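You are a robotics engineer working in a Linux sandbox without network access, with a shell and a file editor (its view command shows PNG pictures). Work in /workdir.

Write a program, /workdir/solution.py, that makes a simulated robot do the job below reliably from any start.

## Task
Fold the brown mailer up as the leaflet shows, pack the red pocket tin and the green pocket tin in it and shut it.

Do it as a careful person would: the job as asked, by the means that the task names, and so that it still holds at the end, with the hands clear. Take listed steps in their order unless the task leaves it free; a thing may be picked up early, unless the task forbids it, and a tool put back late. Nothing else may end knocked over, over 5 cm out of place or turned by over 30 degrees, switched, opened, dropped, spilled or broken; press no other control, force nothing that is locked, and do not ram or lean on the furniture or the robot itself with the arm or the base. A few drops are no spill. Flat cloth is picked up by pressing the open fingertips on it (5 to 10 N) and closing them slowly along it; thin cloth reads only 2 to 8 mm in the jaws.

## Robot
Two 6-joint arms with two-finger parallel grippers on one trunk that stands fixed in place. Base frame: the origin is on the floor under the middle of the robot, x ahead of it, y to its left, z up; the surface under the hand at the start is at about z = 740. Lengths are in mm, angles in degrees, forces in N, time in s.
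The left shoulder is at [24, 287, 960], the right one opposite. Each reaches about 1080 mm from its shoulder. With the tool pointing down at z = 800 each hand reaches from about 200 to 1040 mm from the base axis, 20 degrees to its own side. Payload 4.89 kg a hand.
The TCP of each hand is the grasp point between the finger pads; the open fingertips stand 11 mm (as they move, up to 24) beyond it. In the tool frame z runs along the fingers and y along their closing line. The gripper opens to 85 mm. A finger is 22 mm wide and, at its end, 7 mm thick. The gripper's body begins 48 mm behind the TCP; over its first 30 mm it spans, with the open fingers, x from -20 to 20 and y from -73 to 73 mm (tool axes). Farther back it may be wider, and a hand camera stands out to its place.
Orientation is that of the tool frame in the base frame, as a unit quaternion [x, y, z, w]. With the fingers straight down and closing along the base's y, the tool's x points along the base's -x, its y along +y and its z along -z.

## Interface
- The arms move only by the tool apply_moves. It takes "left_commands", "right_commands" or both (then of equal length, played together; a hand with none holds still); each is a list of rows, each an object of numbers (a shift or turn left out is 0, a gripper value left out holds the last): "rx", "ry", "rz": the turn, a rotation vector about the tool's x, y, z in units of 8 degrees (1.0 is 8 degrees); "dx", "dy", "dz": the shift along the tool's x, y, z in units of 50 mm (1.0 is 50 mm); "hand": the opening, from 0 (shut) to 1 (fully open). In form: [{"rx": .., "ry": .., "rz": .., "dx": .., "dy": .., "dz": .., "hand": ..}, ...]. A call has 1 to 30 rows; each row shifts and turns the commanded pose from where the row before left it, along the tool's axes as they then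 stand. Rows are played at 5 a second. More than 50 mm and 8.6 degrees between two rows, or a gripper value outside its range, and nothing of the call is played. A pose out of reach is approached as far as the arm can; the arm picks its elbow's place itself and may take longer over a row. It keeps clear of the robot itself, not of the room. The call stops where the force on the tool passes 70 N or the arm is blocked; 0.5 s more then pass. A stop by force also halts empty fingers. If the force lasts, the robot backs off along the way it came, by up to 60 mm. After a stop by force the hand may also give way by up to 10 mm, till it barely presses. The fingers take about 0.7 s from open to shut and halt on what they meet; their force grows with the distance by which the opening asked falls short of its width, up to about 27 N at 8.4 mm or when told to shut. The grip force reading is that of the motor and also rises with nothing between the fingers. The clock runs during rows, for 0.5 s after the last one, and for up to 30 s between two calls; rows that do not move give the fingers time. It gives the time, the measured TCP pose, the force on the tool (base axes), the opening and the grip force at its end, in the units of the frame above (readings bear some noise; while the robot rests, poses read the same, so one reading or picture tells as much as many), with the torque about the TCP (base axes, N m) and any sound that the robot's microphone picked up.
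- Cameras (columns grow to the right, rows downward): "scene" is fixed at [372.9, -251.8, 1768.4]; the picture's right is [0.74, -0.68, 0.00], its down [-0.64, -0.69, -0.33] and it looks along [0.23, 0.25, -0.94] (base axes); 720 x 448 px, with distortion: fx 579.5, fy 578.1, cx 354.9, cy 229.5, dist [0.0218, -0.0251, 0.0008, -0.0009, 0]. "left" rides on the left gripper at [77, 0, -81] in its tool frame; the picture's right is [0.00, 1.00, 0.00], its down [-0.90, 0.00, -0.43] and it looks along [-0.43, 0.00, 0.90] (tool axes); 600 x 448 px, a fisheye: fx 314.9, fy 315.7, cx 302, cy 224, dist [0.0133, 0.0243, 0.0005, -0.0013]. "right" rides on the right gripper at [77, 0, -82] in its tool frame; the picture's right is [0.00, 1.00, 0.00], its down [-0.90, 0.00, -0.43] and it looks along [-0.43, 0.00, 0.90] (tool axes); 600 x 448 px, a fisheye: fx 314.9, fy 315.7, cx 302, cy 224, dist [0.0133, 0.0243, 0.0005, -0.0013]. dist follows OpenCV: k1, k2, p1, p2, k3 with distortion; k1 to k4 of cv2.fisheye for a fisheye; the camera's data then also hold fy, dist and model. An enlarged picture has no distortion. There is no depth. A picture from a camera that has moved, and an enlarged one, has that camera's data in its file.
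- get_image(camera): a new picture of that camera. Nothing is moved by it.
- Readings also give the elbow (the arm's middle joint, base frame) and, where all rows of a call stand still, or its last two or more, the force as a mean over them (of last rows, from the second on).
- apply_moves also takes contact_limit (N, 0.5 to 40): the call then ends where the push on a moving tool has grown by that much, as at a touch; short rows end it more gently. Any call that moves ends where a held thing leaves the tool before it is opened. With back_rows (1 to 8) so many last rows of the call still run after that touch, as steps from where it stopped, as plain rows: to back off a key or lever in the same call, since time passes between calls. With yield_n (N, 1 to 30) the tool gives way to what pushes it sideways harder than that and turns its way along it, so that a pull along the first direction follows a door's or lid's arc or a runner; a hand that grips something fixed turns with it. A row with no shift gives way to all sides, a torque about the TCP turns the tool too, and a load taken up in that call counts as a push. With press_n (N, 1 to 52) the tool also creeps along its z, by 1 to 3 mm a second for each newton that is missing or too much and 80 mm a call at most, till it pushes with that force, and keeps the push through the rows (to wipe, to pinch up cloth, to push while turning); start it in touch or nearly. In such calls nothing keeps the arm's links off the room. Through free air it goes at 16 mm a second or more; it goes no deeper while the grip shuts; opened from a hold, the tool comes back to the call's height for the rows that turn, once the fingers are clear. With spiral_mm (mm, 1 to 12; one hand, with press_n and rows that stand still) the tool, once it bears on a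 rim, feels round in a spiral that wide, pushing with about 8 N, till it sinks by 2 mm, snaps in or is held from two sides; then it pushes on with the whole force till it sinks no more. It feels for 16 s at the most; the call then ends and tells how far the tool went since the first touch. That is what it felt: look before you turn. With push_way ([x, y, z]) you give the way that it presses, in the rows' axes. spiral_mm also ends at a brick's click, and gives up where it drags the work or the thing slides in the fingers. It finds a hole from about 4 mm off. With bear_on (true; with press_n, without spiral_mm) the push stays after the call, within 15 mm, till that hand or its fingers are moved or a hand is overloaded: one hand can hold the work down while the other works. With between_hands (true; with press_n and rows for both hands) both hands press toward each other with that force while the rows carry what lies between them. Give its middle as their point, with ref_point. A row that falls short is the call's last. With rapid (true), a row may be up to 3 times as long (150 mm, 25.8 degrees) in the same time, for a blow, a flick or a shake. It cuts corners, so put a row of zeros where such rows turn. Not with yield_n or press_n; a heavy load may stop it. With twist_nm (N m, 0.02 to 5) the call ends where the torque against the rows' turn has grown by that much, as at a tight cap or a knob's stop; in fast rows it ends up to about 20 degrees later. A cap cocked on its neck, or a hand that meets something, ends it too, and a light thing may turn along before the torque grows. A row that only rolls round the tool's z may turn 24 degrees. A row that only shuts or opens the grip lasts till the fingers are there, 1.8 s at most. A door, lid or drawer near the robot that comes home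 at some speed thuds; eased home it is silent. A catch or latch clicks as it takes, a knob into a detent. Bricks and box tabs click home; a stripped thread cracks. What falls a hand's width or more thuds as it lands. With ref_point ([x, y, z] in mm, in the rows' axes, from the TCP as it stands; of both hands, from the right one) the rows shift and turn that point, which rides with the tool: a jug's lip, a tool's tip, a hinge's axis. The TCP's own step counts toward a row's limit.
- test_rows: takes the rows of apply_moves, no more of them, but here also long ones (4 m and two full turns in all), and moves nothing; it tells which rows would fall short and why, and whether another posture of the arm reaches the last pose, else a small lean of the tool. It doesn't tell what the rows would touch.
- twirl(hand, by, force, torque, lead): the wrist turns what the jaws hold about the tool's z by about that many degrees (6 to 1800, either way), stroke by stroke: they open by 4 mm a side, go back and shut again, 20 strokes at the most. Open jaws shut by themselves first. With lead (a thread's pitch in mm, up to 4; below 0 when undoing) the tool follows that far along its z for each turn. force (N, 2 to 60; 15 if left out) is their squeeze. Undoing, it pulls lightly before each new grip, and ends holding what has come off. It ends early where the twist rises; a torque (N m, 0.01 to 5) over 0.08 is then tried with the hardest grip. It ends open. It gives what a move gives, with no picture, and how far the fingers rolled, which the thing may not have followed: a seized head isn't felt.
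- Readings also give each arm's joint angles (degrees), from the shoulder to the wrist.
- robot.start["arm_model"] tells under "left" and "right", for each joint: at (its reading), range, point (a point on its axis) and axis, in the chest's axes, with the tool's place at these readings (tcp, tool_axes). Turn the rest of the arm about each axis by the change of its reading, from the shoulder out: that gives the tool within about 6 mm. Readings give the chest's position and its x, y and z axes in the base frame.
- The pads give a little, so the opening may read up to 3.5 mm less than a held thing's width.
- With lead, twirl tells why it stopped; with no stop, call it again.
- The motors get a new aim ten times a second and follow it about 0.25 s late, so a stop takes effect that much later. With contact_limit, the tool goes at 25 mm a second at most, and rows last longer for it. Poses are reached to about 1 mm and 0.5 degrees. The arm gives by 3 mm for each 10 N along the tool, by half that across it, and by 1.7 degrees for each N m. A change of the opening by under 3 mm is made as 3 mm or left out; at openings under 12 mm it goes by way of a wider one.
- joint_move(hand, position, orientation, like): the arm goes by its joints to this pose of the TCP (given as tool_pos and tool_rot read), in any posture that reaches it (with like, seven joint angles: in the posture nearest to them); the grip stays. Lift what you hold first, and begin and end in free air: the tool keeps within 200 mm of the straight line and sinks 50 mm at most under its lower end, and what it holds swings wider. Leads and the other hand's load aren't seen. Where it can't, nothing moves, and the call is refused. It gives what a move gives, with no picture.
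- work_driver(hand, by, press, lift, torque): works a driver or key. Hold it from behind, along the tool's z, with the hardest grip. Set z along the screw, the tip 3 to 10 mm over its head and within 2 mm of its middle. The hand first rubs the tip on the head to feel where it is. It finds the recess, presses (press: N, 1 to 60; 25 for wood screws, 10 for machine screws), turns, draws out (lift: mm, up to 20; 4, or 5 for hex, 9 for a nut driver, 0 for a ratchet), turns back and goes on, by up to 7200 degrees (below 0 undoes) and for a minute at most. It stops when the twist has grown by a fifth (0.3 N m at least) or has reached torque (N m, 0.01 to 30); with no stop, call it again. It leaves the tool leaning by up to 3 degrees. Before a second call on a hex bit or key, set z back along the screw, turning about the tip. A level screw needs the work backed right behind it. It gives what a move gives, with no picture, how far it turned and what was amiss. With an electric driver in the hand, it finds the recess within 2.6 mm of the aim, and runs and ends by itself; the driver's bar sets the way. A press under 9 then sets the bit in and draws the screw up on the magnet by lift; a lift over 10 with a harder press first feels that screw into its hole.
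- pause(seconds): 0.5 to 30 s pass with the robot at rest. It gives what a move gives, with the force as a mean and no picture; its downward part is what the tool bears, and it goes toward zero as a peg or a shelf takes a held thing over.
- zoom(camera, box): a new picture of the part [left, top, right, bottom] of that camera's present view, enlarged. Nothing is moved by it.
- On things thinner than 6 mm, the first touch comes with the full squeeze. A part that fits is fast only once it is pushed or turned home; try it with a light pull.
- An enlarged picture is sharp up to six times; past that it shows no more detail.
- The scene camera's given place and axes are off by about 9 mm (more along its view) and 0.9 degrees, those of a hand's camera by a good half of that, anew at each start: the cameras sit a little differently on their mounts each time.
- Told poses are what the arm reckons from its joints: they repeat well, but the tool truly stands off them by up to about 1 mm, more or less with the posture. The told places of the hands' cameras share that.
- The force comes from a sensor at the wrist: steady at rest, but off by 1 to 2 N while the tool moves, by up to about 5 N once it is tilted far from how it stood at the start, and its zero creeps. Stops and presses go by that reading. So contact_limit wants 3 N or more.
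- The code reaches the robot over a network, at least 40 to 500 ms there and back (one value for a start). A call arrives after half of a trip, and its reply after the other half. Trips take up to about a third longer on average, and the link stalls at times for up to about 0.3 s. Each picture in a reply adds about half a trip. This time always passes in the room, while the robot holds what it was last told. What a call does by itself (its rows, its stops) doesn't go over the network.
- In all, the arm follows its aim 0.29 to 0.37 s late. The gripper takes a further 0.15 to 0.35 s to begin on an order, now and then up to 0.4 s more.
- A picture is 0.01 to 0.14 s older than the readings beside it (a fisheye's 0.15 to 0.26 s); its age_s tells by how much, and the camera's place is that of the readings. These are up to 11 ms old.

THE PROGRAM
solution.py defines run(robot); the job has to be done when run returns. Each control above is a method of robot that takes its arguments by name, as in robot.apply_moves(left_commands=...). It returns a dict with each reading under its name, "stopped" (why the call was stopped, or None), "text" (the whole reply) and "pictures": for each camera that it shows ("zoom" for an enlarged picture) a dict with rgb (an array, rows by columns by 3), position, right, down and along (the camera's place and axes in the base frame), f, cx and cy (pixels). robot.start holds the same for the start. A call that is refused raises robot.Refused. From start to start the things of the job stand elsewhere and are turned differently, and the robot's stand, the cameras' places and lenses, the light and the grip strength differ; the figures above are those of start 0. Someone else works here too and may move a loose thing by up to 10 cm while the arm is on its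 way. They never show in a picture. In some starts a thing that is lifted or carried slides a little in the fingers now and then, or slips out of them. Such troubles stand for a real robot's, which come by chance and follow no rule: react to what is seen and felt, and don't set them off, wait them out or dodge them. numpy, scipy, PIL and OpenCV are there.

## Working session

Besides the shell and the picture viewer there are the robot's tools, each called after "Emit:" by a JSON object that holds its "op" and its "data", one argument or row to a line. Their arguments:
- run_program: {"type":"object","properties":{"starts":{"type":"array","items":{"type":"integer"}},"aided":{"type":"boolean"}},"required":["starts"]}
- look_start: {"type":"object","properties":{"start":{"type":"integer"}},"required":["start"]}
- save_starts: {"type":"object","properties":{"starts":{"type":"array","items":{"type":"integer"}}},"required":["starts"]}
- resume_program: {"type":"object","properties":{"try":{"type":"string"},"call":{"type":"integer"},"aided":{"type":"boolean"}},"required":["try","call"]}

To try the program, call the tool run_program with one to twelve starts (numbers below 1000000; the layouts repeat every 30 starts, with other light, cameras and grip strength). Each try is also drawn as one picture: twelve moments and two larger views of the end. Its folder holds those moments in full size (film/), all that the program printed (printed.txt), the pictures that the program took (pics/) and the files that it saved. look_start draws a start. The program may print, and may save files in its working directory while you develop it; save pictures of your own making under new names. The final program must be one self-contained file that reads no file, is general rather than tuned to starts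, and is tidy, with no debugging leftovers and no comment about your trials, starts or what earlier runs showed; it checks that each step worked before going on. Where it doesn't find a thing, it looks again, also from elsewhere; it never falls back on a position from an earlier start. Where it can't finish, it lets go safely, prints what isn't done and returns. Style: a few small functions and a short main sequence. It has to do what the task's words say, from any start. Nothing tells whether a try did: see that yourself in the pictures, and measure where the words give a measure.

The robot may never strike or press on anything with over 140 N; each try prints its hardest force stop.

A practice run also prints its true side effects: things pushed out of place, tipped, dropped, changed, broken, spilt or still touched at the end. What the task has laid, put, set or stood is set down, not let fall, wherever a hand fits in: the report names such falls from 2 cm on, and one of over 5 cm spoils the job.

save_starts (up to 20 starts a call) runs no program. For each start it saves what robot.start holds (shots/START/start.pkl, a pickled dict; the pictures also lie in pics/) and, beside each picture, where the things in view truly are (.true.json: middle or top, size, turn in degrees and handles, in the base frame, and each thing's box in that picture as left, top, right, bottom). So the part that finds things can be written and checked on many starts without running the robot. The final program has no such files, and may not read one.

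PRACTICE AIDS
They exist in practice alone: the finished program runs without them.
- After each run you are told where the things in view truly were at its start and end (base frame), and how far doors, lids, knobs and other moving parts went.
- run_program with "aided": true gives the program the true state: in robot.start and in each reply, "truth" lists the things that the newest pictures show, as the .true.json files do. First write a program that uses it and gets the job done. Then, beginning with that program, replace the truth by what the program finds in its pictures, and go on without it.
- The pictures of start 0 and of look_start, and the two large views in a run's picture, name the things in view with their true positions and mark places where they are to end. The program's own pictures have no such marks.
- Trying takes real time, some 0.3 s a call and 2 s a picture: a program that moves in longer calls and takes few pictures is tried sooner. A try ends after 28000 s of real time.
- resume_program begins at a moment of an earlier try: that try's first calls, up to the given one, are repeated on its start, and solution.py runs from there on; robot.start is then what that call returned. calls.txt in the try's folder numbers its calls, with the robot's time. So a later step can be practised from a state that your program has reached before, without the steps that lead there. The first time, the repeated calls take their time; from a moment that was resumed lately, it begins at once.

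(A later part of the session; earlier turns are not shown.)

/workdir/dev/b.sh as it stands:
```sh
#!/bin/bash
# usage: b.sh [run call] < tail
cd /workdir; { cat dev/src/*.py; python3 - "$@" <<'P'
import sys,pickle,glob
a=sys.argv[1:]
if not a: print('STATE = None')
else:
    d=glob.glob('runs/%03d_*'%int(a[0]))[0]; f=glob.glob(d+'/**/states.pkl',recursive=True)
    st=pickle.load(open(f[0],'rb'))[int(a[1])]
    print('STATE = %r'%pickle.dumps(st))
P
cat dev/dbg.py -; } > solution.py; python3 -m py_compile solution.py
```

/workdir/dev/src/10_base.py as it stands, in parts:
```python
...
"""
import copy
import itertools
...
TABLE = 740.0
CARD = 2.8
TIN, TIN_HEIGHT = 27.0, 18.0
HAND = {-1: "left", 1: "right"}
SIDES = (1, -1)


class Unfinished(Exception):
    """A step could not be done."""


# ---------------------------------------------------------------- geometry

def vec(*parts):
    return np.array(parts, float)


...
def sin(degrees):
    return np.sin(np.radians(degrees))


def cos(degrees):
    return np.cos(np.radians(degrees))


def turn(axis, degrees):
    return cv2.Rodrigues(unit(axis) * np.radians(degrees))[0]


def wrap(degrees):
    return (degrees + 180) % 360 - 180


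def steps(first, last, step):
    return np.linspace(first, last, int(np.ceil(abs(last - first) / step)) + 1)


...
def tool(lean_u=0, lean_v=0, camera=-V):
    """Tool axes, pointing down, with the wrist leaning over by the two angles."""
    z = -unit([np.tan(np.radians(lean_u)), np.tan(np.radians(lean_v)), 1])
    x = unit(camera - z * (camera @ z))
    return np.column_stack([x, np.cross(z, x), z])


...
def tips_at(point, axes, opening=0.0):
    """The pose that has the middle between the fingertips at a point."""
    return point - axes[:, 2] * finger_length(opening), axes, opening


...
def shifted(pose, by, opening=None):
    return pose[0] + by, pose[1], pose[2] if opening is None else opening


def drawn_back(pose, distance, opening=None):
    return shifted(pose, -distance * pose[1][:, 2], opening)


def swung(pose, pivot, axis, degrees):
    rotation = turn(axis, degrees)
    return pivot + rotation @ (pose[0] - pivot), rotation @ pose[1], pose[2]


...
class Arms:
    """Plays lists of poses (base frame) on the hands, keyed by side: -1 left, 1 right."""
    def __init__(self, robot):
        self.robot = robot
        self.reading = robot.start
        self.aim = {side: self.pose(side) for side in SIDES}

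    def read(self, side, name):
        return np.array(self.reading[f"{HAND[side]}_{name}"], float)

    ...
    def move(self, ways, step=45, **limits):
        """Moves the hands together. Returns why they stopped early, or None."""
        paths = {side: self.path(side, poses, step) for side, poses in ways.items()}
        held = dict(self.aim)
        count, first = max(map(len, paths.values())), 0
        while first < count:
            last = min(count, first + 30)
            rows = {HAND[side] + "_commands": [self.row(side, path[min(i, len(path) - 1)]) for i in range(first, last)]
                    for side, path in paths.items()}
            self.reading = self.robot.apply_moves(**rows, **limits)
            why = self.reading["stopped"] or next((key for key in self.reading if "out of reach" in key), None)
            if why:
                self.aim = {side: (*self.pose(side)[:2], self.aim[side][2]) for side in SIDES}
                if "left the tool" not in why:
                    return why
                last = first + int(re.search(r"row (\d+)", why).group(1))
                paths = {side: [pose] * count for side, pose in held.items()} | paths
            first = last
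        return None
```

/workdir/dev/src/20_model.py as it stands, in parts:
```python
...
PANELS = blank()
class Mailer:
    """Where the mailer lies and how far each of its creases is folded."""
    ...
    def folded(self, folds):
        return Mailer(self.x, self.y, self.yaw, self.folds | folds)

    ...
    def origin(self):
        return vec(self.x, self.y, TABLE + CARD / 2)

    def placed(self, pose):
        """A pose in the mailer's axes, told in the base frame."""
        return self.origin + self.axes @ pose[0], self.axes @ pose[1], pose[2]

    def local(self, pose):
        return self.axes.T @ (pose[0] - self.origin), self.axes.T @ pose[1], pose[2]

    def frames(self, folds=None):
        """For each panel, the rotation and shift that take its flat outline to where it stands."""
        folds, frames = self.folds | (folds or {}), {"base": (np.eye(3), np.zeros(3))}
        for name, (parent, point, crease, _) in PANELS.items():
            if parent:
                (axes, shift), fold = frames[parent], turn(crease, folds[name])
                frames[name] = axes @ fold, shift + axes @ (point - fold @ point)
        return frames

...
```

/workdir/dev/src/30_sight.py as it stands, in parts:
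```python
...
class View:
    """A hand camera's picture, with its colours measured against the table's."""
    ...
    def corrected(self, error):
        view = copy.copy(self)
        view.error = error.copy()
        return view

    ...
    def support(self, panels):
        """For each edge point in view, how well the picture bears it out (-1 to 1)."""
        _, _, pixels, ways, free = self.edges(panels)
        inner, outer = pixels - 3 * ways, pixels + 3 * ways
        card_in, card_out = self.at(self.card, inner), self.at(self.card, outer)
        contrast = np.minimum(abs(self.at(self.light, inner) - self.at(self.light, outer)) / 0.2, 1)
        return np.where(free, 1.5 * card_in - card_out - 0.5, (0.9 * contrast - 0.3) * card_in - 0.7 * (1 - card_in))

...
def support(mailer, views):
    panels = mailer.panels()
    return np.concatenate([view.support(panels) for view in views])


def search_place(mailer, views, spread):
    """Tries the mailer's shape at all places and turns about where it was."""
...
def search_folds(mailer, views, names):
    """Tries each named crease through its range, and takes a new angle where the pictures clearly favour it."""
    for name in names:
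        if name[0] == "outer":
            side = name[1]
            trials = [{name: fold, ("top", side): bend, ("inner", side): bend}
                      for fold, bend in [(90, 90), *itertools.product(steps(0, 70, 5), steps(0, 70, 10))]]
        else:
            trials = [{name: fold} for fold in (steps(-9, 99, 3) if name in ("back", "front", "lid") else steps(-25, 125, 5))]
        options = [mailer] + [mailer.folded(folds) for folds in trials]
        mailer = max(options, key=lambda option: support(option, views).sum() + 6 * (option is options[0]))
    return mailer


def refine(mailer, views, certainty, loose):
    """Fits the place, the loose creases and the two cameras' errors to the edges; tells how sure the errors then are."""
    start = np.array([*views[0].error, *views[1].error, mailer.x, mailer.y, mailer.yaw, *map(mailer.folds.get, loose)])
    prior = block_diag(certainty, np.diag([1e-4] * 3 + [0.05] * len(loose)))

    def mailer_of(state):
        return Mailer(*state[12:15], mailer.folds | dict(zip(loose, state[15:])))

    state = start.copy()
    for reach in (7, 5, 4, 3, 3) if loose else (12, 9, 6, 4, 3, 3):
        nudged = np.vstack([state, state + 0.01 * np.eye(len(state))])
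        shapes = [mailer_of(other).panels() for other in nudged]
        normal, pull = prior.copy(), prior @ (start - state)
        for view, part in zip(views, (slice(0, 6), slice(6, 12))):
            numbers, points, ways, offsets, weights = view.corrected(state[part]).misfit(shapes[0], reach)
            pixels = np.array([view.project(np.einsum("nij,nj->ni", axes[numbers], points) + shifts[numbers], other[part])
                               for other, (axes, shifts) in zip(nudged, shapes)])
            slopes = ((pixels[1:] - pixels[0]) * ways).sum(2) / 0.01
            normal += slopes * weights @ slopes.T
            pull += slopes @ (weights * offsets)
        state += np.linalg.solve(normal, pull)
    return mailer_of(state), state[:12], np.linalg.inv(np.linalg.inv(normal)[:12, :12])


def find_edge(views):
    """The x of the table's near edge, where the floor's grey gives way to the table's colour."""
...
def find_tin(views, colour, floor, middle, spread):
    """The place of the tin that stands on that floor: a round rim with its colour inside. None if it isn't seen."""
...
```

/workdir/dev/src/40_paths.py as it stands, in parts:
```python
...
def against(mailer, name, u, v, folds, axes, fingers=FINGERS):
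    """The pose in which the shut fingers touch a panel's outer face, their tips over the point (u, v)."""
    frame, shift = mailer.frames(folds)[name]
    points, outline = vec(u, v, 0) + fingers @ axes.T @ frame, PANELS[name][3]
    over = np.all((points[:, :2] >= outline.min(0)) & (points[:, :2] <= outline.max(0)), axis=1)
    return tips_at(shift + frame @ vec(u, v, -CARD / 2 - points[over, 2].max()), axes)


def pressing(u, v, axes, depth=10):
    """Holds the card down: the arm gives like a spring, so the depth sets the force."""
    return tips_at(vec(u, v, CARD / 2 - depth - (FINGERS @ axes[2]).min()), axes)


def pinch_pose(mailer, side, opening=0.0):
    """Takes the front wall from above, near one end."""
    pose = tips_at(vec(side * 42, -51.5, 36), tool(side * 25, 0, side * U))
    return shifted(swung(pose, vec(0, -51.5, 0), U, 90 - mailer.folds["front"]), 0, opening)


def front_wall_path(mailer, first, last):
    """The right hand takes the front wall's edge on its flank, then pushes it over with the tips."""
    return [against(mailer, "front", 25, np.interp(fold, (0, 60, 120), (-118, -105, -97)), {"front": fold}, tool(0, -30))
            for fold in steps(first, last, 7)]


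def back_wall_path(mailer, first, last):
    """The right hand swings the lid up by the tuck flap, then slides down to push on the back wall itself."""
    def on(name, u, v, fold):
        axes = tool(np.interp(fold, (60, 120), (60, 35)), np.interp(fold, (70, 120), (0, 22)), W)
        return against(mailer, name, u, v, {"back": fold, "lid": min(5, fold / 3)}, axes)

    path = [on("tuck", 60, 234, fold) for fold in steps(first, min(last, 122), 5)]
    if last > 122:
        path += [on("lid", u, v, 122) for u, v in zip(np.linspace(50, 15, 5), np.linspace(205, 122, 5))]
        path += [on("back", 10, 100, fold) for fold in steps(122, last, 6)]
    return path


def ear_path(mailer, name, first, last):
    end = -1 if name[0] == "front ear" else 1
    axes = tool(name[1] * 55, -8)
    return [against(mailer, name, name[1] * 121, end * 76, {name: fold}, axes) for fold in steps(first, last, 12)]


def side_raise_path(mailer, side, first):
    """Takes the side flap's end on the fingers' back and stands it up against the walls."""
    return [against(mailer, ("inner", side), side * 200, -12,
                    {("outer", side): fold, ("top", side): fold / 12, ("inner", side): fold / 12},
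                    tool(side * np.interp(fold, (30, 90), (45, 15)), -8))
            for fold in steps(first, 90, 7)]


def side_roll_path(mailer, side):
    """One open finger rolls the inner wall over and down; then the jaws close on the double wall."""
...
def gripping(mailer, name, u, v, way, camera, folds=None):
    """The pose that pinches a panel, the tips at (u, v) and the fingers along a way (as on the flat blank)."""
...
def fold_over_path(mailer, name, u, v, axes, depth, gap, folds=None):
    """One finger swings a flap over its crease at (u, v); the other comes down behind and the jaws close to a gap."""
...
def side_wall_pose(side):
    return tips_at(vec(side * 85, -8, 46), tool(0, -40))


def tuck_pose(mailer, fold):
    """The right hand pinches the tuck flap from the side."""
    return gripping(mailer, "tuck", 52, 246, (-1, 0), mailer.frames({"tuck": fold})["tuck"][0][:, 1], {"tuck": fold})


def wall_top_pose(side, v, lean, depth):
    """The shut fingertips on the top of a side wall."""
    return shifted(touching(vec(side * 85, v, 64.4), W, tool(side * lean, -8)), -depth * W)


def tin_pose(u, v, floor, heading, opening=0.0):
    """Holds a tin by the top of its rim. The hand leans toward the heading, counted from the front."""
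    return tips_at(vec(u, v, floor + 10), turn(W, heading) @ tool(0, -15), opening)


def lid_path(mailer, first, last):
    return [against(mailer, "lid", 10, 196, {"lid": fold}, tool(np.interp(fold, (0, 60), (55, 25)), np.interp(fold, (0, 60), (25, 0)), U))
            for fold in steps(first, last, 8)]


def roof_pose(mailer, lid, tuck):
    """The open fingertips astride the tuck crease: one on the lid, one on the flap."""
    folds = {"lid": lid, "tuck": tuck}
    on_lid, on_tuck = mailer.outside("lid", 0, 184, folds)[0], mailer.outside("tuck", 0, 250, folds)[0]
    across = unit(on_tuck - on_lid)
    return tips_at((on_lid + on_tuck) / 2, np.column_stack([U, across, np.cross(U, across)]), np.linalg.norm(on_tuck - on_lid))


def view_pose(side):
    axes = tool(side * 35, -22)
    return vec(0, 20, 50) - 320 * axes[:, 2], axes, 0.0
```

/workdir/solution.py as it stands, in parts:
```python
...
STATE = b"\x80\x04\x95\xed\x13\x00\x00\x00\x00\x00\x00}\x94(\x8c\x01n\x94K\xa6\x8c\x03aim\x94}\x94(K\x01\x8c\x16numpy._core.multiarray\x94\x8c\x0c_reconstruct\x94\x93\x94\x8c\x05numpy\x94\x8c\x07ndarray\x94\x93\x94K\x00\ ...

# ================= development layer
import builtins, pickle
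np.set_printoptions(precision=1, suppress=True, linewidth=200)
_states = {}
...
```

```bash
cd /workdir; cp -r dev/src tmp/src_v1; python3 - <<'E'
import re
p='dev/src/10_base.py'; s=open(p).read()
s=s.replace('''SIDES = (1, -1)


class Unfinished(Exception):
    """A step could not be done."""
''','''SIDES = (1, -1)
FACING = -90.0  # the mailer's yaw with its front wall toward the robot


class Setback(Exception):
    """A move went wrong; the step may be tried again."""


class Unfinished(Exception):
    """A step could not be done."""
''')
s=s.replace('''        self.reading = robot.start
''','''        self.reading, self.clicks = robot.start, 0
''')
s=s.replace('''            why = self.reading["stopped"]''','''            self.clicks += "click" in str(self.reading.get("heard"))
            why = self.reading["stopped"]''')
open(p,'w').write(s)

p='dev/src/20_model.py'; s=open(p).read()
s=s.replace('''    def frames(self''','''    def squared(self, pose):
        """A pose meant for a mailer that faces the robot, told in the axes of this one."""
        return swung(pose, np.zeros(3), W, FACING - self.yaw)

    def frames(self''')
open(p,'w').write(s)

p='dev/src/40_paths.py'; s=open(p).read()
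s=s.replace('on("tuck", 60, 234, fold)','on("tuck", 60, 242, fold)')
s=s[:s.index('def view_pose')]+'''def view_pose(side, station=0):
    lean_u, lean_v, camera, distance = ((35, -22, -V, 320), (20, -5, side * U, 360), (42, -8, -V, 220))[station]
    axes = tool(side * lean_u, lean_v, camera)
    return vec(0, 20, 50) - distance * axes[:, 2], axes, 0.0


def cage_pose(blank, corner, play):
    """The shut fingers upright on the table, in the corner between an ear and a side flap (base frame)."""
    axes = blank.axes.T @ turn(W, FACING) @ tool()
    room = 11 * abs(axes[:2, 0]) + 4.4 * abs(axes[:2, 1]) + play
    return blank.placed(tips_at(vec(*corner * (room + (132.4, 53.3)), 0.6 - CARD / 2), axes))
'''
open(p,'w').write(s)
E
cat > dev/src/50_bench.py <<'E'


# ---------------------------------------------------------------- the bench

class Bench:
    """The two hands at work on the mailer, and what is known about it. Poses are in the mailer's axes."""

    def __init__(self, robot):
        self.robot, self.arms = robot, Arms(robot)
        self.mailer, self.loose, self.untouched = Mailer(640, 0, FACING), [], False
        self.errors, self.certainty = np.zeros((2, 6)), np.diag(np.tile([1 / 9] * 3 + [1 / 0.09] * 3, 2))
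        self.edge, self.tins = None, {}

    def aim(self, side):
        return self.mailer.local(self.arms.aim[side])

    def pose(self, side):
        return self.mailer.local(self.arms.pose(side))

    def move(self, ways, **limits):
        why = self.arms.move({side: list(map(self.mailer.placed, poses)) for side, poses in ways.items()}, **limits)
        if why:
            raise Setback(why)

    def over(self, side, pose):
        """The way up, and over the top of the mailer to above a pose."""
        top = max((shift + PANELS[name][3] @ axes[:, :2].T)[:, 2].max()
                  for name, (axes, shift) in self.mailer.frames().items())
        ends = self.aim(side), pose
        height = max(top + 60, *(end[0][2] for end in ends))
        return [shifted(end, W * (height - end[0][2])) for end in ends]

    def go(self, ways):
        """Comes down on the poses from above, unless the mailer has been moved since the last look."""
        self.move({side: self.over(side, poses[0]) for side, poses in ways.items()})
        if self.untouched and not self.in_place():
            raise Setback("the mailer has been moved")
        self.untouched = False
        self.move(ways)

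    def in_place(self):
        return support(self.mailer, self.views()).mean() > 0.25

    def take(self, side, grip, opening=30):
        self.go({side: [drawn_back(grip, 50, opening), shifted(grip, 0, opening), grip]})

    def let_go(self, side, opening=30):
        pose = self.pose(side)
        self.move({side: [shifted(pose, 0, opening), drawn_back(pose, 50, opening)]})

    def withdraw(self):
        """Opens both hands where they are, and draws them back."""
        for side in SIDES:
            with contextlib.suppress(Setback):
                self.let_go(side, min(85, self.pose(side)[2] + 20))

    def step_back(self, station=0, sides=SIDES):
        poses = {side: self.mailer.squared(view_pose(side, station)) for side in sides}
        with contextlib.suppress(Setback):
            self.move({side: self.over(side, pose) + [pose] for side, pose in poses.items()})

    def views(self):
        self.robot.pause(seconds=0.5)
        return [View(self.robot.get_image(camera=HAND[side])["pictures"][HAND[side]], error)
                for side, error in zip(SIDES, self.errors)]

    def fit(self, guess, views, worked):
        """The mailer nearest to a guess that suits the views, and how well it does."""
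        if self.loose:
            guess = search_folds(refine(guess, views, self.certainty, [])[0], views, worked)
        mailer, errors, certainty = refine(guess, views, self.certainty, self.loose)
        views = [view.corrected(error) for view, error in zip(views, errors)]
        return support(mailer, views).mean(), mailer, errors, certainty

    def look(self, expected=None, stations=(0, 1, 2)):
        """Steps back and finds the mailer anew. Expected: the angles that the creases just worked should have."""
        expected = expected or {}
        self.loose += [name for name in expected if name not in self.loose]
        for station in stations:
            self.step_back(station)
            views = self.views()
            guesses = [self.mailer.folded(expected), self.mailer][:1 + bool(expected)]
            for wide in (False, True):
                if wide:
                    guesses = [place for guess in guesses for place in search_place(guess, views, 190)]
                score, *found = max((self.fit(guess, views, expected) for guess in guesses), key=lambda fit: fit[0])
                if score > (0.5 if self.loose else 0.75):
                    self.mailer, self.errors, self.certainty = found
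                    self.untouched = True
                    return views
        raise Unfinished("the mailer can't be made out")
E
cat > dev/src/60_steps.py <<'E'


# ---------------------------------------------------------------- getting ready

def attempts(bench, what, done, expected=None, tries=4):
    """Counts the tries at a step till it is done, and looks at the mailer after each."""
    for count in range(tries):
        if done(bench.mailer):
            return
        yield count
        bench.look(expected)
    if not done(bench.mailer):
        raise Unfinished(what)


def achieve(bench, what, work, done, expected=None, tries=4):
    """Works till the mailer is seen to be as it should be."""
    for count in range(tries):
        if done(bench.mailer):
            return
        try:
            work(count)
        except Setback as setback:
            print(f"{what}: {setback}")
            bench.withdraw()
        bench.look(expected)
    if not done(bench.mailer):
        raise Unfinished(what)


def survey(bench):
    """Finds the blank, the table's edge and the tins. The flat blank also shows how the cameras sit."""
    views = [view for station in (0, 1, 2, 0) for view in bench.look(stations=(station, (station + 1) % 3))]
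    views = [view.corrected(error) for view, error in zip(views, itertools.cycle(bench.errors))]
    bench.certainty = 1e7 * np.eye(12)
    bench.edge = find_edge(views)
    if bench.edge is None:
        raise Unfinished("the table's edge can't be made out")
    bench.tins = {colour: find_tin(views, colour, TABLE, (750, 0), 560)[0] for colour in ("red", "green")}


def tin_hand(bench, colour):
    return -1 if bench.tins[colour][1] > 0 else 1


def pick_up(bench, colour):
    """Looks at the tin from close by, and takes it once it is seen where the hand is aimed."""
    for _ in range(4):
        side, place = tin_hand(bench, colour), bench.tins[colour]
        grip = bench.mailer.local(tin_pose(*place, TABLE, FACING))
        hover = drawn_back(grip, 90, 85)
        bench.move({side: bench.over(side, hover) + [hover]})
        bench.tins[colour] = find_tin(bench.views(), colour, TABLE, place, 120)[0]
        if np.linalg.norm(bench.tins[colour] - place) < 12:
            grip = bench.mailer.local(tin_pose(*bench.tins[colour], TABLE, FACING))
            bench.move({side: [drawn_back(grip, 25, 85), shifted(grip, 0, 85), grip]})
            if holds_tin(bench, side):
                return side
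            bench.let_go(side, 85)
    raise Setback(f"the {colour} tin can't be taken")


def holds_tin(bench, side):
    return abs(bench.pose(side)[2] - 2 * TIN) < 4


def pivot(blank):
    """The point about which the flat blank turns in the least room."""
    return (blank.origin + 40 * blank.axes[:, 1])[:2]


def clear_tin(bench, colour):
    """Sets a tin aside where it lies in the way of the blank or of the hands."""
    way = np.linspace(pivot(bench.mailer), (bench.edge + 112, 0), 10)
    other, = (place for name, place in bench.tins.items() if name != colour)

    def clear(place):
        return abs(place[1]) > 330 and np.linalg.norm(way - place, axis=1).min() > 290 and np.linalg.norm(place - other) > 120

    for _ in range(3):
        if clear(bench.tins[colour]):
            return
        side = pick_up(bench, colour)
        spots = np.mgrid[bench.edge + 80:bench.edge + 300:10, -480:481:10].reshape(2, -1).T
        spot = min(filter(clear, spots), key=lambda place: np.linalg.norm(place - bench.tins[colour]))
        down = bench.mailer.local(tin_pose(*spot, TABLE, FACING))
        bench.move({side: [shifted(bench.aim(side), 12 * W), shifted(down, 12 * W), down]}, step=25)
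        bench.let_go(side, 85)
        bench.tins[colour] = spot


def drag_blank(bench):
    """Cages the blank between two fingers and takes it toward its place at the table's edge."""
    blank, goal = bench.mailer, vec(bench.edge + 112, 0)
    strokes = []
    for corner in map(np.array, itertools.product(SIDES, SIDES)):
        heading = wrap(blank.yaw - FACING + 90 - np.degrees(np.arctan2(corner[0] * 145, corner[1] * 66)))
        twist = np.clip(heading + wrap(FACING - blank.yaw), -70, 70) - heading
        if abs(heading) <= 70:
            strokes.append((abs(wrap(FACING - blank.yaw - twist)) + abs(heading) / 100, twist, corner))
    _, twist, corner = min(strokes, key=lambda stroke: stroke[0])
    stops = [(middle, blank.yaw) for middle in np.linspace(pivot(blank), goal, 2 + int(np.linalg.norm(goal - pivot(blank)) / 12))]
    stops += [(goal, yaw) for yaw in steps(blank.yaw, blank.yaw + twist, 4)]
    places = [Mailer(*middle - 40 * vec(-sin(yaw), cos(yaw)), yaw) for middle, yaw in stops]

    def cage(places, play):
        return {side: [blank.local(cage_pose(place, side * corner, play)) for place in places] for side in SIDES}

    bench.go({side: [shifted(pose, 15 * W), pose] for side, (pose,) in cage([blank], 12).items()})
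    bench.move(cage(places[:1] + places, 1.5))
    bench.move(cage(places[-1:], 6))


def bring_to_edge(bench):
    def done(blank):
        return abs(blank.x - bench.edge - 72) < 9 and abs(blank.y) < 40 and abs(wrap(blank.yaw - FACING)) < 6

    achieve(bench, "bringing the blank to the table's edge", lambda _: drag_blank(bench), done, tries=6)


# ---------------------------------------------------------------- the walls

def fold_front_wall(bench, count):
    """The front wall stands out over the table's edge, so a finger gets under it."""
    mailer, peak = bench.mailer, 160 + 3 * count
    path, back = front_wall_path(mailer, max(-3, mailer.folds["front"] - 12), peak), front_wall_path(mailer, peak, 66)
    bench.go({-1: [pressing(-45, 22, tool(-15, 10))]})
    bench.go({1: [shifted(path[0], vec(0, -30, -5))] + path + back + [shifted(back[-1], vec(0, -20, 20))]})


def carry_back(bench):
    """Takes the mailer by its front wall and slides it to its working place on the table."""
    grip = pinch_pose(bench.mailer, -1)
    bench.take(-1, grip)
    bench.move({-1: [bench.mailer.local(Mailer(bench.edge + 117, 0, FACING).placed(shifted(grip, W)))]}, step=15)
    bench.let_go(-1)


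def settle(bench):
    def done(mailer):
        return abs(mailer.x - bench.edge - 117) < 20 and abs(mailer.y) < 50 and abs(wrap(mailer.yaw - FACING)) < 10

    achieve(bench, "sliding the mailer to its working place", lambda _: carry_back(bench), done)


def get_under(bench, side, pose, heel, degrees):
    """One hand tips the mailer by its front wall; the other slides a finger under the side that comes up."""
    grip = pinch_pose(bench.mailer, -side)
    bench.take(-side, grip)
    bench.move({-side: [swung(grip, vec(-side * heel, 0, 0), V, -side * degrees)]})
    bench.go({side: [shifted(pose, side * 40 * U)]})
    bench.move({side: [pose]}, step=20)
    bench.move({-side: [shifted(grip, -2 * W)]})


def lift_lid(bench):
    mailer = bench.mailer
    path, back = back_wall_path(mailer, 7.5, 85), back_wall_path(mailer, 85, 25)
    get_under(bench, 1, path[0], 131, 14)
    bench.let_go(-1)
    bench.go({-1: [pressing(-40, 20, tool(-15, -15))]})
    bench.move({1: path + back + [shifted(back[-1], 70 * U)]})


def fold_back_wall(bench, count):
    mailer, peak = bench.mailer, 160 + 3 * count
    path, back = back_wall_path(mailer, mailer.folds["back"] - 8, peak), back_wall_path(mailer, 60, peak)[::-1]
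    bench.go({-1: [pressing(-150, 20, tool(-25, 0, -U))]})
    bench.go({1: [shifted(path[0], 40 * U)] + path + back + [shifted(back[-1], 70 * U)]})


def fold_ear(bench, name, count):
    mailer, side, peak = bench.mailer, name[1], 150 + 6 * count
    path, back = ear_path(mailer, name, mailer.folds[name] - 12, peak), ear_path(mailer, name, peak, 75)
    bench.go({-side: [pressing(-side * 15, -10, tool(-side * 15, -8))]})
    bench.go({side: [shifted(path[0], side * 40 * U)] + path + back + [drawn_back(back[-1], 80)]})


def raise_side(bench, side):
    """Stands the side flap up against the ears; it springs about half way back."""
    path = side_raise_path(bench.mailer, side, 15)
    get_under(bench, side, path[0], 88, 9)
    bench.move({side: path + path[:2:-1] + [drawn_back(path[3], 40)]})
    bench.let_go(-side)


def nudge_walls(bench, side):
    """Swings both walls upright once more, so that they rest as steep as they can."""
    mailer = bench.mailer

    def front(fold):
        return swung(pinch_pose(mailer, side), vec(0, -51.5, 0), U, mailer.folds["front"] - fold)

    def back(fold):
        return gripping(mailer, ("back ear", -side), -side * 112, 82, (side * 0.45, -1), -V,
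                        {"back": fold, ("back ear", -side): 88})

    bench.take(side, front(mailer.folds["front"]))
    bench.take(-side, back(mailer.folds["back"]))
    bench.move({-side: [back(fold) for fold in (*steps(mailer.folds["back"], 96, 6), 88, 82)]})
    bench.let_go(-side)
    bench.move({side: [front(fold) for fold in (*steps(mailer.folds["front"], 95, 6), 88, 82)]})
    bench.let_go(side)


def gather_walls(bench, side):
    """Pinches the ends of both ears on one side and pushes down, which pulls both walls upright."""
    grip = tips_at(vec(side * 85, 6, 19), tool(0, -28))
    bench.take(side, grip, 44)
    slope = (bench.mailer.folds["front"] + bench.mailer.folds["back"]) / 2
    goal = bench.pose(side)[0][2] - 1.5 - 0.73 * (84 - slope)
    for depth in steps(8, 23, 1.5):
        bench.move({side: [shifted(grip, -depth * W)]})
        if bench.pose(side)[0][2] < goal:
            break


def roll_side(bench, side, help_depth):
    """Rolls the side flap over the ears, clamps it and drags the inner wall down till its tab clicks home."""
    mailer = bench.mailer
    path = side_raise_path(mailer, side, mailer.folds["outer", side] - 12)
    bench.go({side: [shifted(path[0], side * 30 * U)] + path})
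    bench.move({side: side_roll_path(mailer, side)})
    if bench.pose(side)[2] < 13:
        clamp, hold = bench.aim(side), bench.aim(-side)
        bench.move({side: [shifted(clamp, -depth * W) for depth in steps(6, 26, 2)],
                    -side: [shifted(hold, -depth * W) for depth in np.linspace(0, help_depth, 11)]})
    bench.let_go(side)


def latched(mailer, side):
    return mailer.folds["outer", side] > 80 and mailer.folds["top", side] > 60


def lock_side(bench, side):
    if latched(bench.mailer, -side):
        bench.take(-side, side_wall_pose(-side))
        roll_side(bench, side, 0)
        bench.let_go(-side)
    else:
        gather_walls(bench, -side)
        roll_side(bench, side, 7)
        bench.let_go(-side, 44)


def fix(bench, *names):
    """These creases are held square from now on."""
    bench.mailer = bench.mailer.folded(dict.fromkeys(names, 90.0))
    bench.loose = [name for name in bench.loose if name not in names]


def fold(bench, name, work, expected, least):
    achieve(bench, f"folding {name}", work, lambda mailer: mailer.folds[name] > least, {name: expected})


def fold_walls(bench):
    if bench.mailer.folds["front"] < 40:
        bring_to_edge(bench)
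        fold(bench, "front", lambda count: fold_front_wall(bench, count), 79, 70)
    settle(bench)
    fold(bench, "back", lambda _: lift_lid(bench), 36, 22)
    fold(bench, "back", lambda count: fold_back_wall(bench, count), 80, 70)


def fold_ears(bench):
    for side, wall in itertools.product(SIDES, ("front ear", "back ear")):
        fold(bench, (wall, side), lambda count: fold_ear(bench, (wall, side), count), 77, 66)


def fold_sides(bench):
    for side in SIDES:
        fold(bench, ("outer", side), lambda _: raise_side(bench, side), 40, 20)
    if not any(latched(bench.mailer, side) for side in SIDES):
        achieve(bench, "nudging", lambda _: nudge_walls(bench, 1), lambda mailer: min(mailer.folds["front"], mailer.folds["back"]) > 74,
                {"front": 79, "back": 82})
    for side in SIDES:
        square = dict.fromkeys([("outer", side), ("top", side), ("inner", side), ("front ear", side), ("back ear", side), "front", "back"], 90)
        achieve(bench, "locking a side wall", lambda _: lock_side(bench, side), lambda mailer: latched(mailer, side), square)
        fix(bench, *square)


# ---------------------------------------------------------------- the tins

def tin_inside(bench, colour, views):
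    place = find_tin(views, colour, TABLE + CARD, bench.mailer.origin, 64)[0]
    return (bench.mailer.axes.T @ vec(*place - bench.mailer.origin[:2], 0))[:2]


def put_tin(bench, colour, goal, heading):
    side = pick_up(bench, colour)
    path = [tin_pose(*goal, CARD / 2 + height, heading) for height in (70, 30, 10, 4, 0)]
    bench.go({side: path})
    bench.let_go(side, 61)


def slide_tin(bench, side, start, goal):
    axes = tool(0, -12)
    bench.go({side: [tips_at(vec(start[0] + 50, start[1], 12), axes)]})
    bench.move({side: [tips_at(vec(goal[0] + 27 + 8, goal[1], 12), axes)]}, step=10)
    bench.move({side: [shifted(bench.aim(side), 6 * U)]})


def pack_tins(bench):
    if "red" in bench.tins:
        put_tin(bench, "red", (-13, -4), 0)
        del bench.tins["red"]
        slide_tin(bench, -1, tin_inside(bench, "red", bench.look()), (-36, -5))
        tin_inside(bench, "red", bench.look())
    if "green" in bench.tins:
        put_tin(bench, "green", (22, 13), -30)
        del bench.tins["green"]
        tin_inside(bench, "green", bench.look())


# ---------------------------------------------------------------- the lid

def fold_tuck(bench, count):
    mailer, peak = bench.mailer, 140 + 8 * count
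    bench.take(-1, side_wall_pose(-1))
    bench.take(1, tuck_pose(mailer, mailer.folds["tuck"]), 50)
    bench.move({1: [tuck_pose(mailer, fold) for fold in (*steps(mailer.folds["tuck"], peak, 8), *steps(peak, 80, 8))]})
    bench.let_go(1)
    bench.let_go(-1)


def fold_wing(bench, side):
    path = fold_over_path(bench.mailer, ("wing", side), side * 77, 174, tool(side * 70, 0, W), 30, 0)
    bench.take(-side, side_wall_pose(-side))
    bench.go({side: [drawn_back(shifted(path[0], 15 * V), 60), shifted(path[0], 15 * V)] + path})
    bench.let_go(side, 85)
    bench.let_go(-side)


def hold_down(bench, side):
    bench.go({side: [wall_top_pose(side, -10, 55, -10), wall_top_pose(side, -10, 55, 11)]})


def lower_lid(bench):
    hold_down(bench, -1)
    path = lid_path(bench.mailer, bench.mailer.folds["lid"] - 8, 80)
    bench.go({1: [shifted(path[0], 15 * V)] + path + lid_path(bench.mailer, 80, 30)})


def tuck_in(bench):
    mailer = bench.mailer
    hold_down(bench, -1)
    stages = [(mailer.folds["lid"], mailer.folds["tuck"]), (44, 82), (47, 96), (50, 106), (52, 114), (57, 114), (62, 112), (66, 108)]
    path = [roof_pose(mailer, *stage) for stage in stages]
    bench.go({1: [drawn_back(path[0], 40, path[0][2] + 8), shifted(path[0], 0, path[0][2] + 8)] + path})
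    bench.move({1: [shifted(path[-1], 0, 65), drawn_back(path[-1], 50, 65)]})


def press_lid(bench):
    hold_down(bench, -1)
    bench.go({1: [against(bench.mailer, "lid", 0, 198, {"lid": fold}, tool(10, -5)) for fold in steps(50, 97, 5)]})


def shut_lid(bench):
    if bench.mailer.folds["lid"] < 20:
        fold(bench, "tuck", lambda count: fold_tuck(bench, count), 70, 58)
        for side in SIDES:
            fold(bench, ("wing", side), lambda _: fold_wing(bench, side), 96, 84)
    fold(bench, "lid", lambda _: lower_lid(bench), 41, 28)
    achieve(bench, "tucking in", lambda _: tuck_in(bench), lambda mailer: mailer.folds["lid"] > 55, {"lid": 63, "tuck": 105})
    achieve(bench, "pressing the lid", lambda _: press_lid(bench), lambda mailer: mailer.folds["lid"] > 86, {"lid": 91, "tuck": 89})
E
sed -i 's/^import copy/import contextlib\nimport copy/' dev/src/10_base.py
python3 - <<'E'
p='/workdir/dev/src/30_sight.py'; s=open(p).read()
s=s.replace("return mailer_of(state), state[:12],","return mailer_of(state), state[:12].reshape(2, 6),")
s=s.replace("""    for name in names:
        if name[0] == "outer":""","""    for name in names:
        if name[0] in ("top", "inner"):
            continue
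        if name[0] == "outer":""")
open(p,'w').write(s)
p='/workdir/dev/src/60_steps.py'; s=open(p).read()
s=s[:s.index('def attempts')]+s[s.index('def achieve'):]
open(p,'w').write(s)
E
cat > dev/dbg.py <<'E'


# ================= development layer
import builtins, pickle, time, traceback
np.set_printoptions(precision=1, suppress=True, linewidth=200)
_states = {}; _looks = []
_log = open('log.txt', 'w')
def print(*a):
    builtins.print(*a, file=_log); _log.flush()
def _key(n):
    n = n.replace('brown mailer ', ''); s = {'left': -1, 'right': 1}.get(n.split()[0])
    if s: n = n.split(' ', 1)[1]
    n = {'front wall': 'front', 'back wall': 'back', 'wall top': 'top', 'outer wall': 'outer', 'inner wall': 'inner', 'lid wing': 'wing', 'tuck flap': 'tuck'}.get(n, n)
    return (n, s) if s else n
def _nm(k): return k[:2] if isinstance(k, str) else ''.join(w[0] for w in k[0].split()).upper() + 'lr'[k[1] > 0] if ' ' in k[0] else k[0][0] + 'LR'[k[1] > 0]
class Spy:
    def __init__(s, robot):
        s._r = robot; s.start = robot.start; s.Refused = robot.Refused; s.truth = {}; s.n = 0; s.t = 0; s.note(robot.start); s.full = open('full.txt', 'w')
    def note(s, r):
        s.t = r.get('time_s', s.t)
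        for t in r.get('truth') or []:
            k = _key(t['name']); old = s.truth.get(k)
            if old and k in ('brown mailer', 'red pocket tin', 'green pocket tin') and np.linalg.norm(np.subtract(old['centre'], t['centre'])) > 14 and 'bench' in s.__dict__:
                if min(s.bench.arms.pose(h)[0][2] for h in SIDES) > 830: print('  #%d JUMP' % s.n, k, old['centre'], t['centre'], old['yaw'], t['yaw'], 'seen #%d' % old['at'])
            s.truth[k] = dict(t, at=s.n)
    def __getattr__(s, name):
        f = getattr(s._r, name)
        def call(*a, **k):
            r = f(*a, **k); s.n += 1; b = s.bench
            if name == 'apply_moves': b.arms.reading = r
            s.note(r)
            if name == 'apply_moves':
                if r['stopped']: print('  #%d STOP' % s.n, r['stopped'][:100])
                odd = {k: v for k, v in r.items() if k not in ('stopped', 'text', 'time_s', 'truth', 'pictures', 'stops so far', 'chest position', 'chest axes') and not any(k.endswith(e) for e in ('tool_pos', 'tool_rot', 'contact_force', 'moment', 'grip_width', 'grip_force', 'joint angles', 'elbow', 'z of', 'mean force', 'mean moment'))}
                if odd: print('  #%d' % s.n, str(odd)[:200])
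                fn = [x.name for x in traceback.extract_stack() if x.name not in ('call', 'move', 'go', '<lambda>', '_look', '<listcomp>')][-1]
                builtins.print(line(b, fn), file=s.full); s.full.flush()
            return r
        return call
    def mailer(s):
        t = s.truth['brown mailer']
        return Mailer(t['centre'][0], t['centre'][1], t['yaw'], {k: v['now'] for k, v in s.truth.items() if 'now' in v})
def line(b, tag=''):
    s = b.robot; t = s.truth.get('brown mailer'); out = ''
    if t: out = '%s y%s t%s ' % (t['centre'], t['yaw'], t['tilt']) + ' '.join('%s%s%.0f' % (_nm(k), '=' if v['at'] == s.n else '?', v['now']) for k, v in s.truth.items() if 'now' in v and abs(v['now']) > 1.5)
    F = ' '.join('%s%s e%.0f w%.0f' % ('LR'[h > 0], np.int32(np.round(b.mailer.axes.T @ b.arms.read(h, 'contact_force'))), np.linalg.norm(b.arms.pose(h)[0] - b.arms.aim[h][0]), b.arms.pose(h)[2]) for h in (-1, 1))
    return '#%d %s | %s | %s' % (s.n, tag, out.replace('.0', '').replace(', ', ' '), F)
def tell(b, tag=''): print(line(b, tag))
def shot(b, r=190, at=(0, 20, 60)):
    if not hasattr(b, '_sc'):
        b._sc = (b.robot.start.get('pictures') or {}).get('scene') or b.robot.get_image(camera='scene')['pictures']['scene']
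    c = b._sc; d = b.mailer.origin + b.mailer.axes @ vec(*at) - c['position']; z = d @ c['along']
    x, y, h = c['cx'] + c['f'] * (d @ c['right']) / z, c['cy'] + c['f'] * (d @ c['down']) / z, c['f'] * r / z
    return b.robot.zoom(camera='scene', box=[int(max(0, x - 1.3 * h)), int(max(0, y - h)), int(min(719, x + 1.3 * h)), int(min(447, y + h))])
def trace(b, ways, every=3, **kw):
    n = max(map(len, ways.values()))
    for i in range(0, n, every): b.move({s: p[i:i + every] or p[-1:] for s, p in ways.items()}, **kw)
def _snap(b):
    d = {k: copy.deepcopy(v) for k, v in b.__dict__.items() if k not in ('robot', 'arms', 'mailer', '_sc', 'seen')}
    m = b.mailer; return dict(n=b.robot.n, aim=dict(b.arms.aim), clicks=b.arms.clicks, truth=dict(b.robot.truth), mailer=(m.x, m.y, m.yaw, dict(m.folds)), more=d)
def _keep(b):
    _states[b.robot.n] = _snap(b); pickle.dump(_states, open('states.pkl', 'wb'))
_views0, _look0, _in0, _tin0 = Bench.views, Bench.look, Bench.in_place, find_tin
def _views(b):
    v = b.seen = _views0(b); fn = [x.name for x in traceback.extract_stack()][-2]
    _looks.append(dict(_snap(b), why=fn, cams=[{k: x for k, x in w.camera.items() if k != 'rgb'} for w in v]))
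    for w, c in zip(v, 'rl'): cv2.imwrite('v%d%s.png' % (b.robot.n, c), np.ascontiguousarray(w.camera['rgb'][..., ::-1]))
    pickle.dump(_looks, open('looks.pkl', 'wb')); return v
def _look(b, expected=None, **k):
    t0 = time.process_time(); bad = ''
    try: views = _look0(b, expected, **k)
    except Unfinished:
        if not (CHEAT and b.robot.truth): raise
        views = b.seen; bad = 'LOST '
    _looks[-1]['expected'] = expected; m = b.mailer; s = b.robot
    sc = support(m, [v.corrected(e) for v, e in zip(views, b.errors)]).mean()
    if s.truth:
        t = s.mailer(); fresh = {k for k, v in s.truth.items() if v['at'] >= s.n - 1 and 'now' in v}
        d = m.x - t.x, m.y - t.y, wrap(m.yaw - t.yaw); off = [k for k in fresh if abs(m.folds[k] - t.folds[k]) > (3 if k in ('front', 'back', 'lid') else 6) and (k in b.loose or m.folds[k] != 90) and (k in b.loose or abs(t.folds[k]) > 12)]
        print('#%d %s%s s%.2f' % (s.n, bad, '+'.join(map(_nm, list(expected or {})[:1])) or 'look', sc), '[%.0f %.0f %.0f]' % (t.x, t.y, t.yaw), 'd[%.1f %.1f %.1f]' % d if max(map(abs, d)) > 1.6 else '',
              ' '.join('%s%s%.0f' % (_nm(k), '=' if k in fresh else '?', t.folds[k]) + ('(%.0f!)' % m.folds[k] if k in off else '' if k in fresh else '(%.0f)' % m.folds[k]) for k in PANELS if k in off or k in b.loose and (k in ('front', 'back') or k in (expected or {}))))
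        if CHEAT and (bad or max(map(abs, d)) > 4 or any(abs(m.folds[k] - t.folds[k]) > 9 for k in off)):
            b.mailer = Mailer(t.x, t.y, t.yaw, m.folds | {k: t.folds[k] for k in fresh}); print('   (truth taken)')
    else:
        print('#%d %s s%.2f [%.0f %.0f %.0f]' % (s.n, '+'.join(map(_nm, list(expected or {})[:1])) or 'look', sc, m.x, m.y, m.yaw), ' '.join('%s=%.0f' % (_nm(k), m.folds[k]) for k in b.loose if k in ('front', 'back') or k in (expected or {})))
    _keep(b); return views
def _in(b):
    ok = _in0(b); sc = [support(b.mailer, [v]).mean() for v in b.seen]
    builtins.print('   in place', np.round(sc, 2).tolist(), file=b.robot.full)
    if not ok: print('  #%d not in place' % b.robot.n, np.round(sc, 2).tolist())
    if CHEAT and b.robot.truth:
        t = b.robot.mailer(); return np.hypot(t.x - b.mailer.x, t.y - b.mailer.y) < 10
    return ok
def _tin(views, colour, floor, middle, spread):
    t = _B.robot.truth.get(colour + ' pocket tin'); got = _tin0(views, colour, floor, middle, spread)
    if t:
        d = got[0] - t['centre'][:2]
        if np.linalg.norm(d) > 2.5 or floor > TABLE: print('  #%d %s %s d%s s%.2f' % (_B.robot.n, colour, _B.mailer.local((np.array(t['centre']), np.eye(3), 0))[0].round() if floor > TABLE else t['centre'], d, got[1]))
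        if CHEAT: return np.array(t['centre'][:2], float), 9
    return got
Bench.views, Bench.look, Bench.in_place, find_tin = _views, _look, _in, _tin
def begin(robot):
    global _B
    b = _B = Bench(Spy(robot)); b.robot.bench = b
    if STATE:
        st = pickle.loads(STATE); b.arms.aim = st['aim']; b.arms.clicks = st['clicks']; b.robot.n = st['n']; b.robot.truth = st['truth'] | b.robot.truth
        b.mailer = Mailer(*st['mailer']); b.__dict__.update(st['more'])
    return b
CHEAT = True
E
cat > dev/l.sh <<'E'
#!/bin/bash
# usage: l.sh [number of last runs] [grep -v pattern]
cd /workdir; for d in $(ls -d runs/* | tail -${1:-1}); do echo "== $d"; grep -vE "${2:-^$}" $d/log.txt | cut -c1-200; done
E
cat > dev/tail.py <<'E'
def run(robot):
    b = begin(robot)
    try:
        if not STATE:
            survey(b); print('edge', b.edge, b.errors.ravel())
        if b.mailer.folds['front'] < 40:
            for colour in b.tins: clear_tin(b, colour)
        if b.mailer.folds['front ear', 1] < 40: fold_walls(b)
        if b.mailer.folds['outer', 1] < 15: fold_ears(b)
        if any(b.mailer.folds['outer', s] != 90 for s in SIDES): fold_sides(b)
        pack_tins(b)
        shut_lid(b); print('DONE')
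    except Exception:
        print(traceback.format_exc()[-400:])
E
dev/b.sh < dev/tail.py
python3 - <<'E'
exec(open('/workdir/dev/chk.py').read())
for yaw in (-90,0,90,-50):
  for corner in map(np.array, itertools.product(SIDES, SIDES)):
    heading = wrap(yaw - FACING + 90 - np.degrees(np.arctan2(corner[0] * 145, corner[1] * 66)))
    p=cage_pose(Mailer(0,0,yaw),corner,2)[0]
    print(yaw,corner,round(heading),round(wrap(np.degrees(np.arctan2(p[1],p[0]))+90)),end='; ')
  print()
E
```

```text
-90 [1 1] 24 26; -90 [ 1 -1] -24 -26; -90 [-1  1] 156 154; -90 [-1 -1] -156 -154; 
0 [1 1] 114 112; 0 [ 1 -1] 66 68; 0 [-1  1] -114 -112; 0 [-1 -1] -66 -68; 
90 [1 1] -156 -154; 90 [ 1 -1] 156 154; 90 [-1  1] -24 -26; 90 [-1 -1] 24 26; 
-50 [1 1] 64 65; -50 [ 1 -1] 16 15; -50 [-1  1] -164 -165; -50 [-1 -1] -116 -115; 
```

Emit:
{"op": "run_program", "data": {
  "starts": [3],
  "aided": true
}}

```text
start 3: the program ran to its end; ended at 166 s after 94 calls; force stops 1, the hardest at 91 N; side effects: none; picture: runs/036_start3/film.png
truly, at the start (base frame, mm): brown mailer middle [686.0, 27.0, 741.0], turned 116.0 degrees; red pocket tin middle [665.0, 370.0, 749.0], turned 71.0 degrees; brown mailer inside top [683.0, 26.0, 743.0], turned 116.0 degrees; green pocket tin middle [809.0, -196.0, 749.0], turned 125.0 degrees; brown mailer right inner wall middle [604.0, 197.0, 741.0], turned to -0.0 degrees (shut 90.0, open 0.0); brown mailer right wall top middle [619.0, 167.0, 741.0], turned to -0.0 degrees (shut 90.0, open 0.0); brown mailer right front ear middle [713.0, 160.0, 741.0], turned to -0.0 degrees (shut 90.0, open 0.0); brown mailer right outer wall middle [634.0, 136.0, 741.0], turned to -0.0 degrees (shut 90.0, open 0.0); brown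 mailer left lid wing middle [582.0, -134.0, 741.0], turned to 0.0 degrees (shut 90.0, open 0.0); brown mailer lid middle [538.0, -44.0, 741.0], turned to -0.0 degrees (shut 90.0, open 0.0); brown mailer tuck flap middle [468.0, -78.0, 741.0], turned to -0.0 degrees (shut 90.0, open 0.0); brown mailer left back ear middle [660.0, -105.0, 741.0], turned to 0.0 degrees (shut 90.0, open 0.0); brown mailer back wall middle [611.0, -9.0, 741.0], turned to -0.0 degrees (shut 90.0, open 0.0); brown mailer right back ear middle [566.0, 89.0, 741.0], turned to 0.0 degrees (shut 90.0, open 0.0); brown mailer front wall middle [761.0, 63.0, 741.0], turned to 0.0 degrees (shut 90.0, open 0.0); brown mailer right lid wing middle [495.0, 46.0, 741.0], turned to 0.0 degrees (shut 90.0, open 0.0)
truly, at the end (base frame, mm): brown mailer middle [525.0, -21.0, 742.0], turned -108.0 degrees; red pocket tin middle [665.0, 370.0, 749.0], turned 71.0 degrees; brown mailer inside top [528.0, -23.0, 743.0], turned -108.0 degrees; green pocket tin middle [762.0, -340.0, 749.0], turned 125.0 degrees; brown mailer right inner wall middle [467.0, -201.0, 742.0], turned to -0.4 degrees (shut 90.0, open 0.0); brown mailer right wall top middle [478.0, -169.0, 742.0], turned to -0.3 degrees (shut 90.0, open 0.0); brown mailer left front ear middle [479.0, 106.0, 742.0], turned to 0.0 degrees (shut 90.0, open 0.0); brown mailer right outer wall middle [488.0, -136.0, 742.0], turned to 0.4 degrees (shut 90.0, open 0.0); brown mailer right front ear middle [414.0, -99.0, 741.0], turned to -0.1 degrees (shut 90.0, open 0.0); brown mailer left wall top middle [572.0, 126.0, 742.0], turned to 0.9 degrees (shut 90.0, open 0.0); brown mailer left outer wall middle [561.0, 93.0, 742.0], turned to -0.0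 degrees (shut 90.0, open 0.0); brown mailer left inner wall middle [582.0, 159.0, 743.0], turned to 1.0 degrees (shut 90.0, open 0.0); brown mailer front wall middle [446.0, 4.0, 741.0], turned to -0.0 degrees (shut 90.0, open 0.0); brown mailer right back ear middle [570.0, -149.0, 742.0], turned to 0.0 degrees (shut 90.0, open 0.0); brown mailer left back ear middle [635.0, 56.0, 742.0], turned to 1.1 degrees (shut 90.0, open 0.0); brown mailer right lid wing middle [651.0, -167.0, 742.0], turned to 0.2 degrees (shut 90.0, open 0.0)
truly, parts that move: brown mailer right inner wall turns from 90 (shut) to 0 (open) degrees: -0 at the start, -0.7 to -0 on the way, -0.4 at the end; brown mailer right wall top turns from 90 (shut) to 0 (open) degrees: -0 at the start, -2.1 to -0 on the way, -0.3 at the end; brown mailer right front ear turns from 90 (shut) to 0 (open) degrees: -0 at the start, -0.1 to -0 on the way, -0.1 at the end; brown mailer right outer wall turns from 90 (shut) to 0 (open) degrees: -0 at the start, -5.5 to 0.4 on the way, 0.4 at the end; brown mailer left lid wing turns from 90 (shut) to 0 (open) degrees: 0 at the start, 0 to 1.1 on the way, 1.1 at the end; brown mailer lid turns from 90 (shut) to 0 (open) degrees: -0 at the start, -0 to 0.3 on the way, 0 at the end; brown mailer tuck flap turns from 90 (shut) to 0 (open) degrees: -0 at the start, -0 to 0.1 on the way, 0.1 at the end; brown mailer left back ear turns from 90 (shut) to 0 (open) degrees: 0 at the start, 0 to 1.1 on the way, 1.1 at the end
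```

```bash
cd /workdir; dev/l.sh
```

```text
== runs/036_start3
#4 look s0.94 [686 27 116]  
#8 look s0.94 [686 27 116] d[1.7 1.0 -0.3] 
#12 look s0.96 [686 27 116]  
#16 look s0.95 [686 27 116]  
  #16 red [665.0, 370.0, 749.0] d[ 0.5 -3.5] s4.04
edge 472.0 [-1.1 -0.7  2.4  0.1 -0.1 -0.3 -0.  -1.5  4.  -0.  -0.2 -0.4]
#38 look s0.92 [580 20 159]  
#49 look s0.94 [588 30 173]  
#60 look s0.94 [588 29 -180] d[-0.1 -1.7 0.1] 
  #66 STOP stopped in row 16 (right hand): the force on the tool passed its limit at 91 N (the readings are fro
  #66 {'stopped in row 16 (right hand)': 'the force on the tool passed its limit at 91 N (the readings are from after the stop); the commanded pose is now the measured one'}
bringing the blank to the table's edge: stopped in row 16 (right hand): the force on the tool passed its limit at 91 N (the readings are from after the stop); the commanded pose is now the measured on
#72 look s0.95 [548 37 -149]  
#83 look s0.95 [518 -22 -108]  
#94 look s0.95 [525 -21 -108]  
~^^^^^^^
  File "solution.py", line 784, in bring_to_edge
    achieve(bench, "bringing the blank to the table's edge", lambda _: drag_blank(bench), done, tries=6)
    ~~~~~~~^^^^^^^^^^^^^^^^^^^^^^^^^^^^^^^^^^^^^^^^^^^^^^^^^^^^^^^^^^^^^^^^^^^^^^^^^^^^^^^^^^^^^^^^^^^^^
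  File "solution.py", line 694, in achieve
    raise Unfinished(what)
<run_path>.Unfinished: bringing the blank to the table's edge
```

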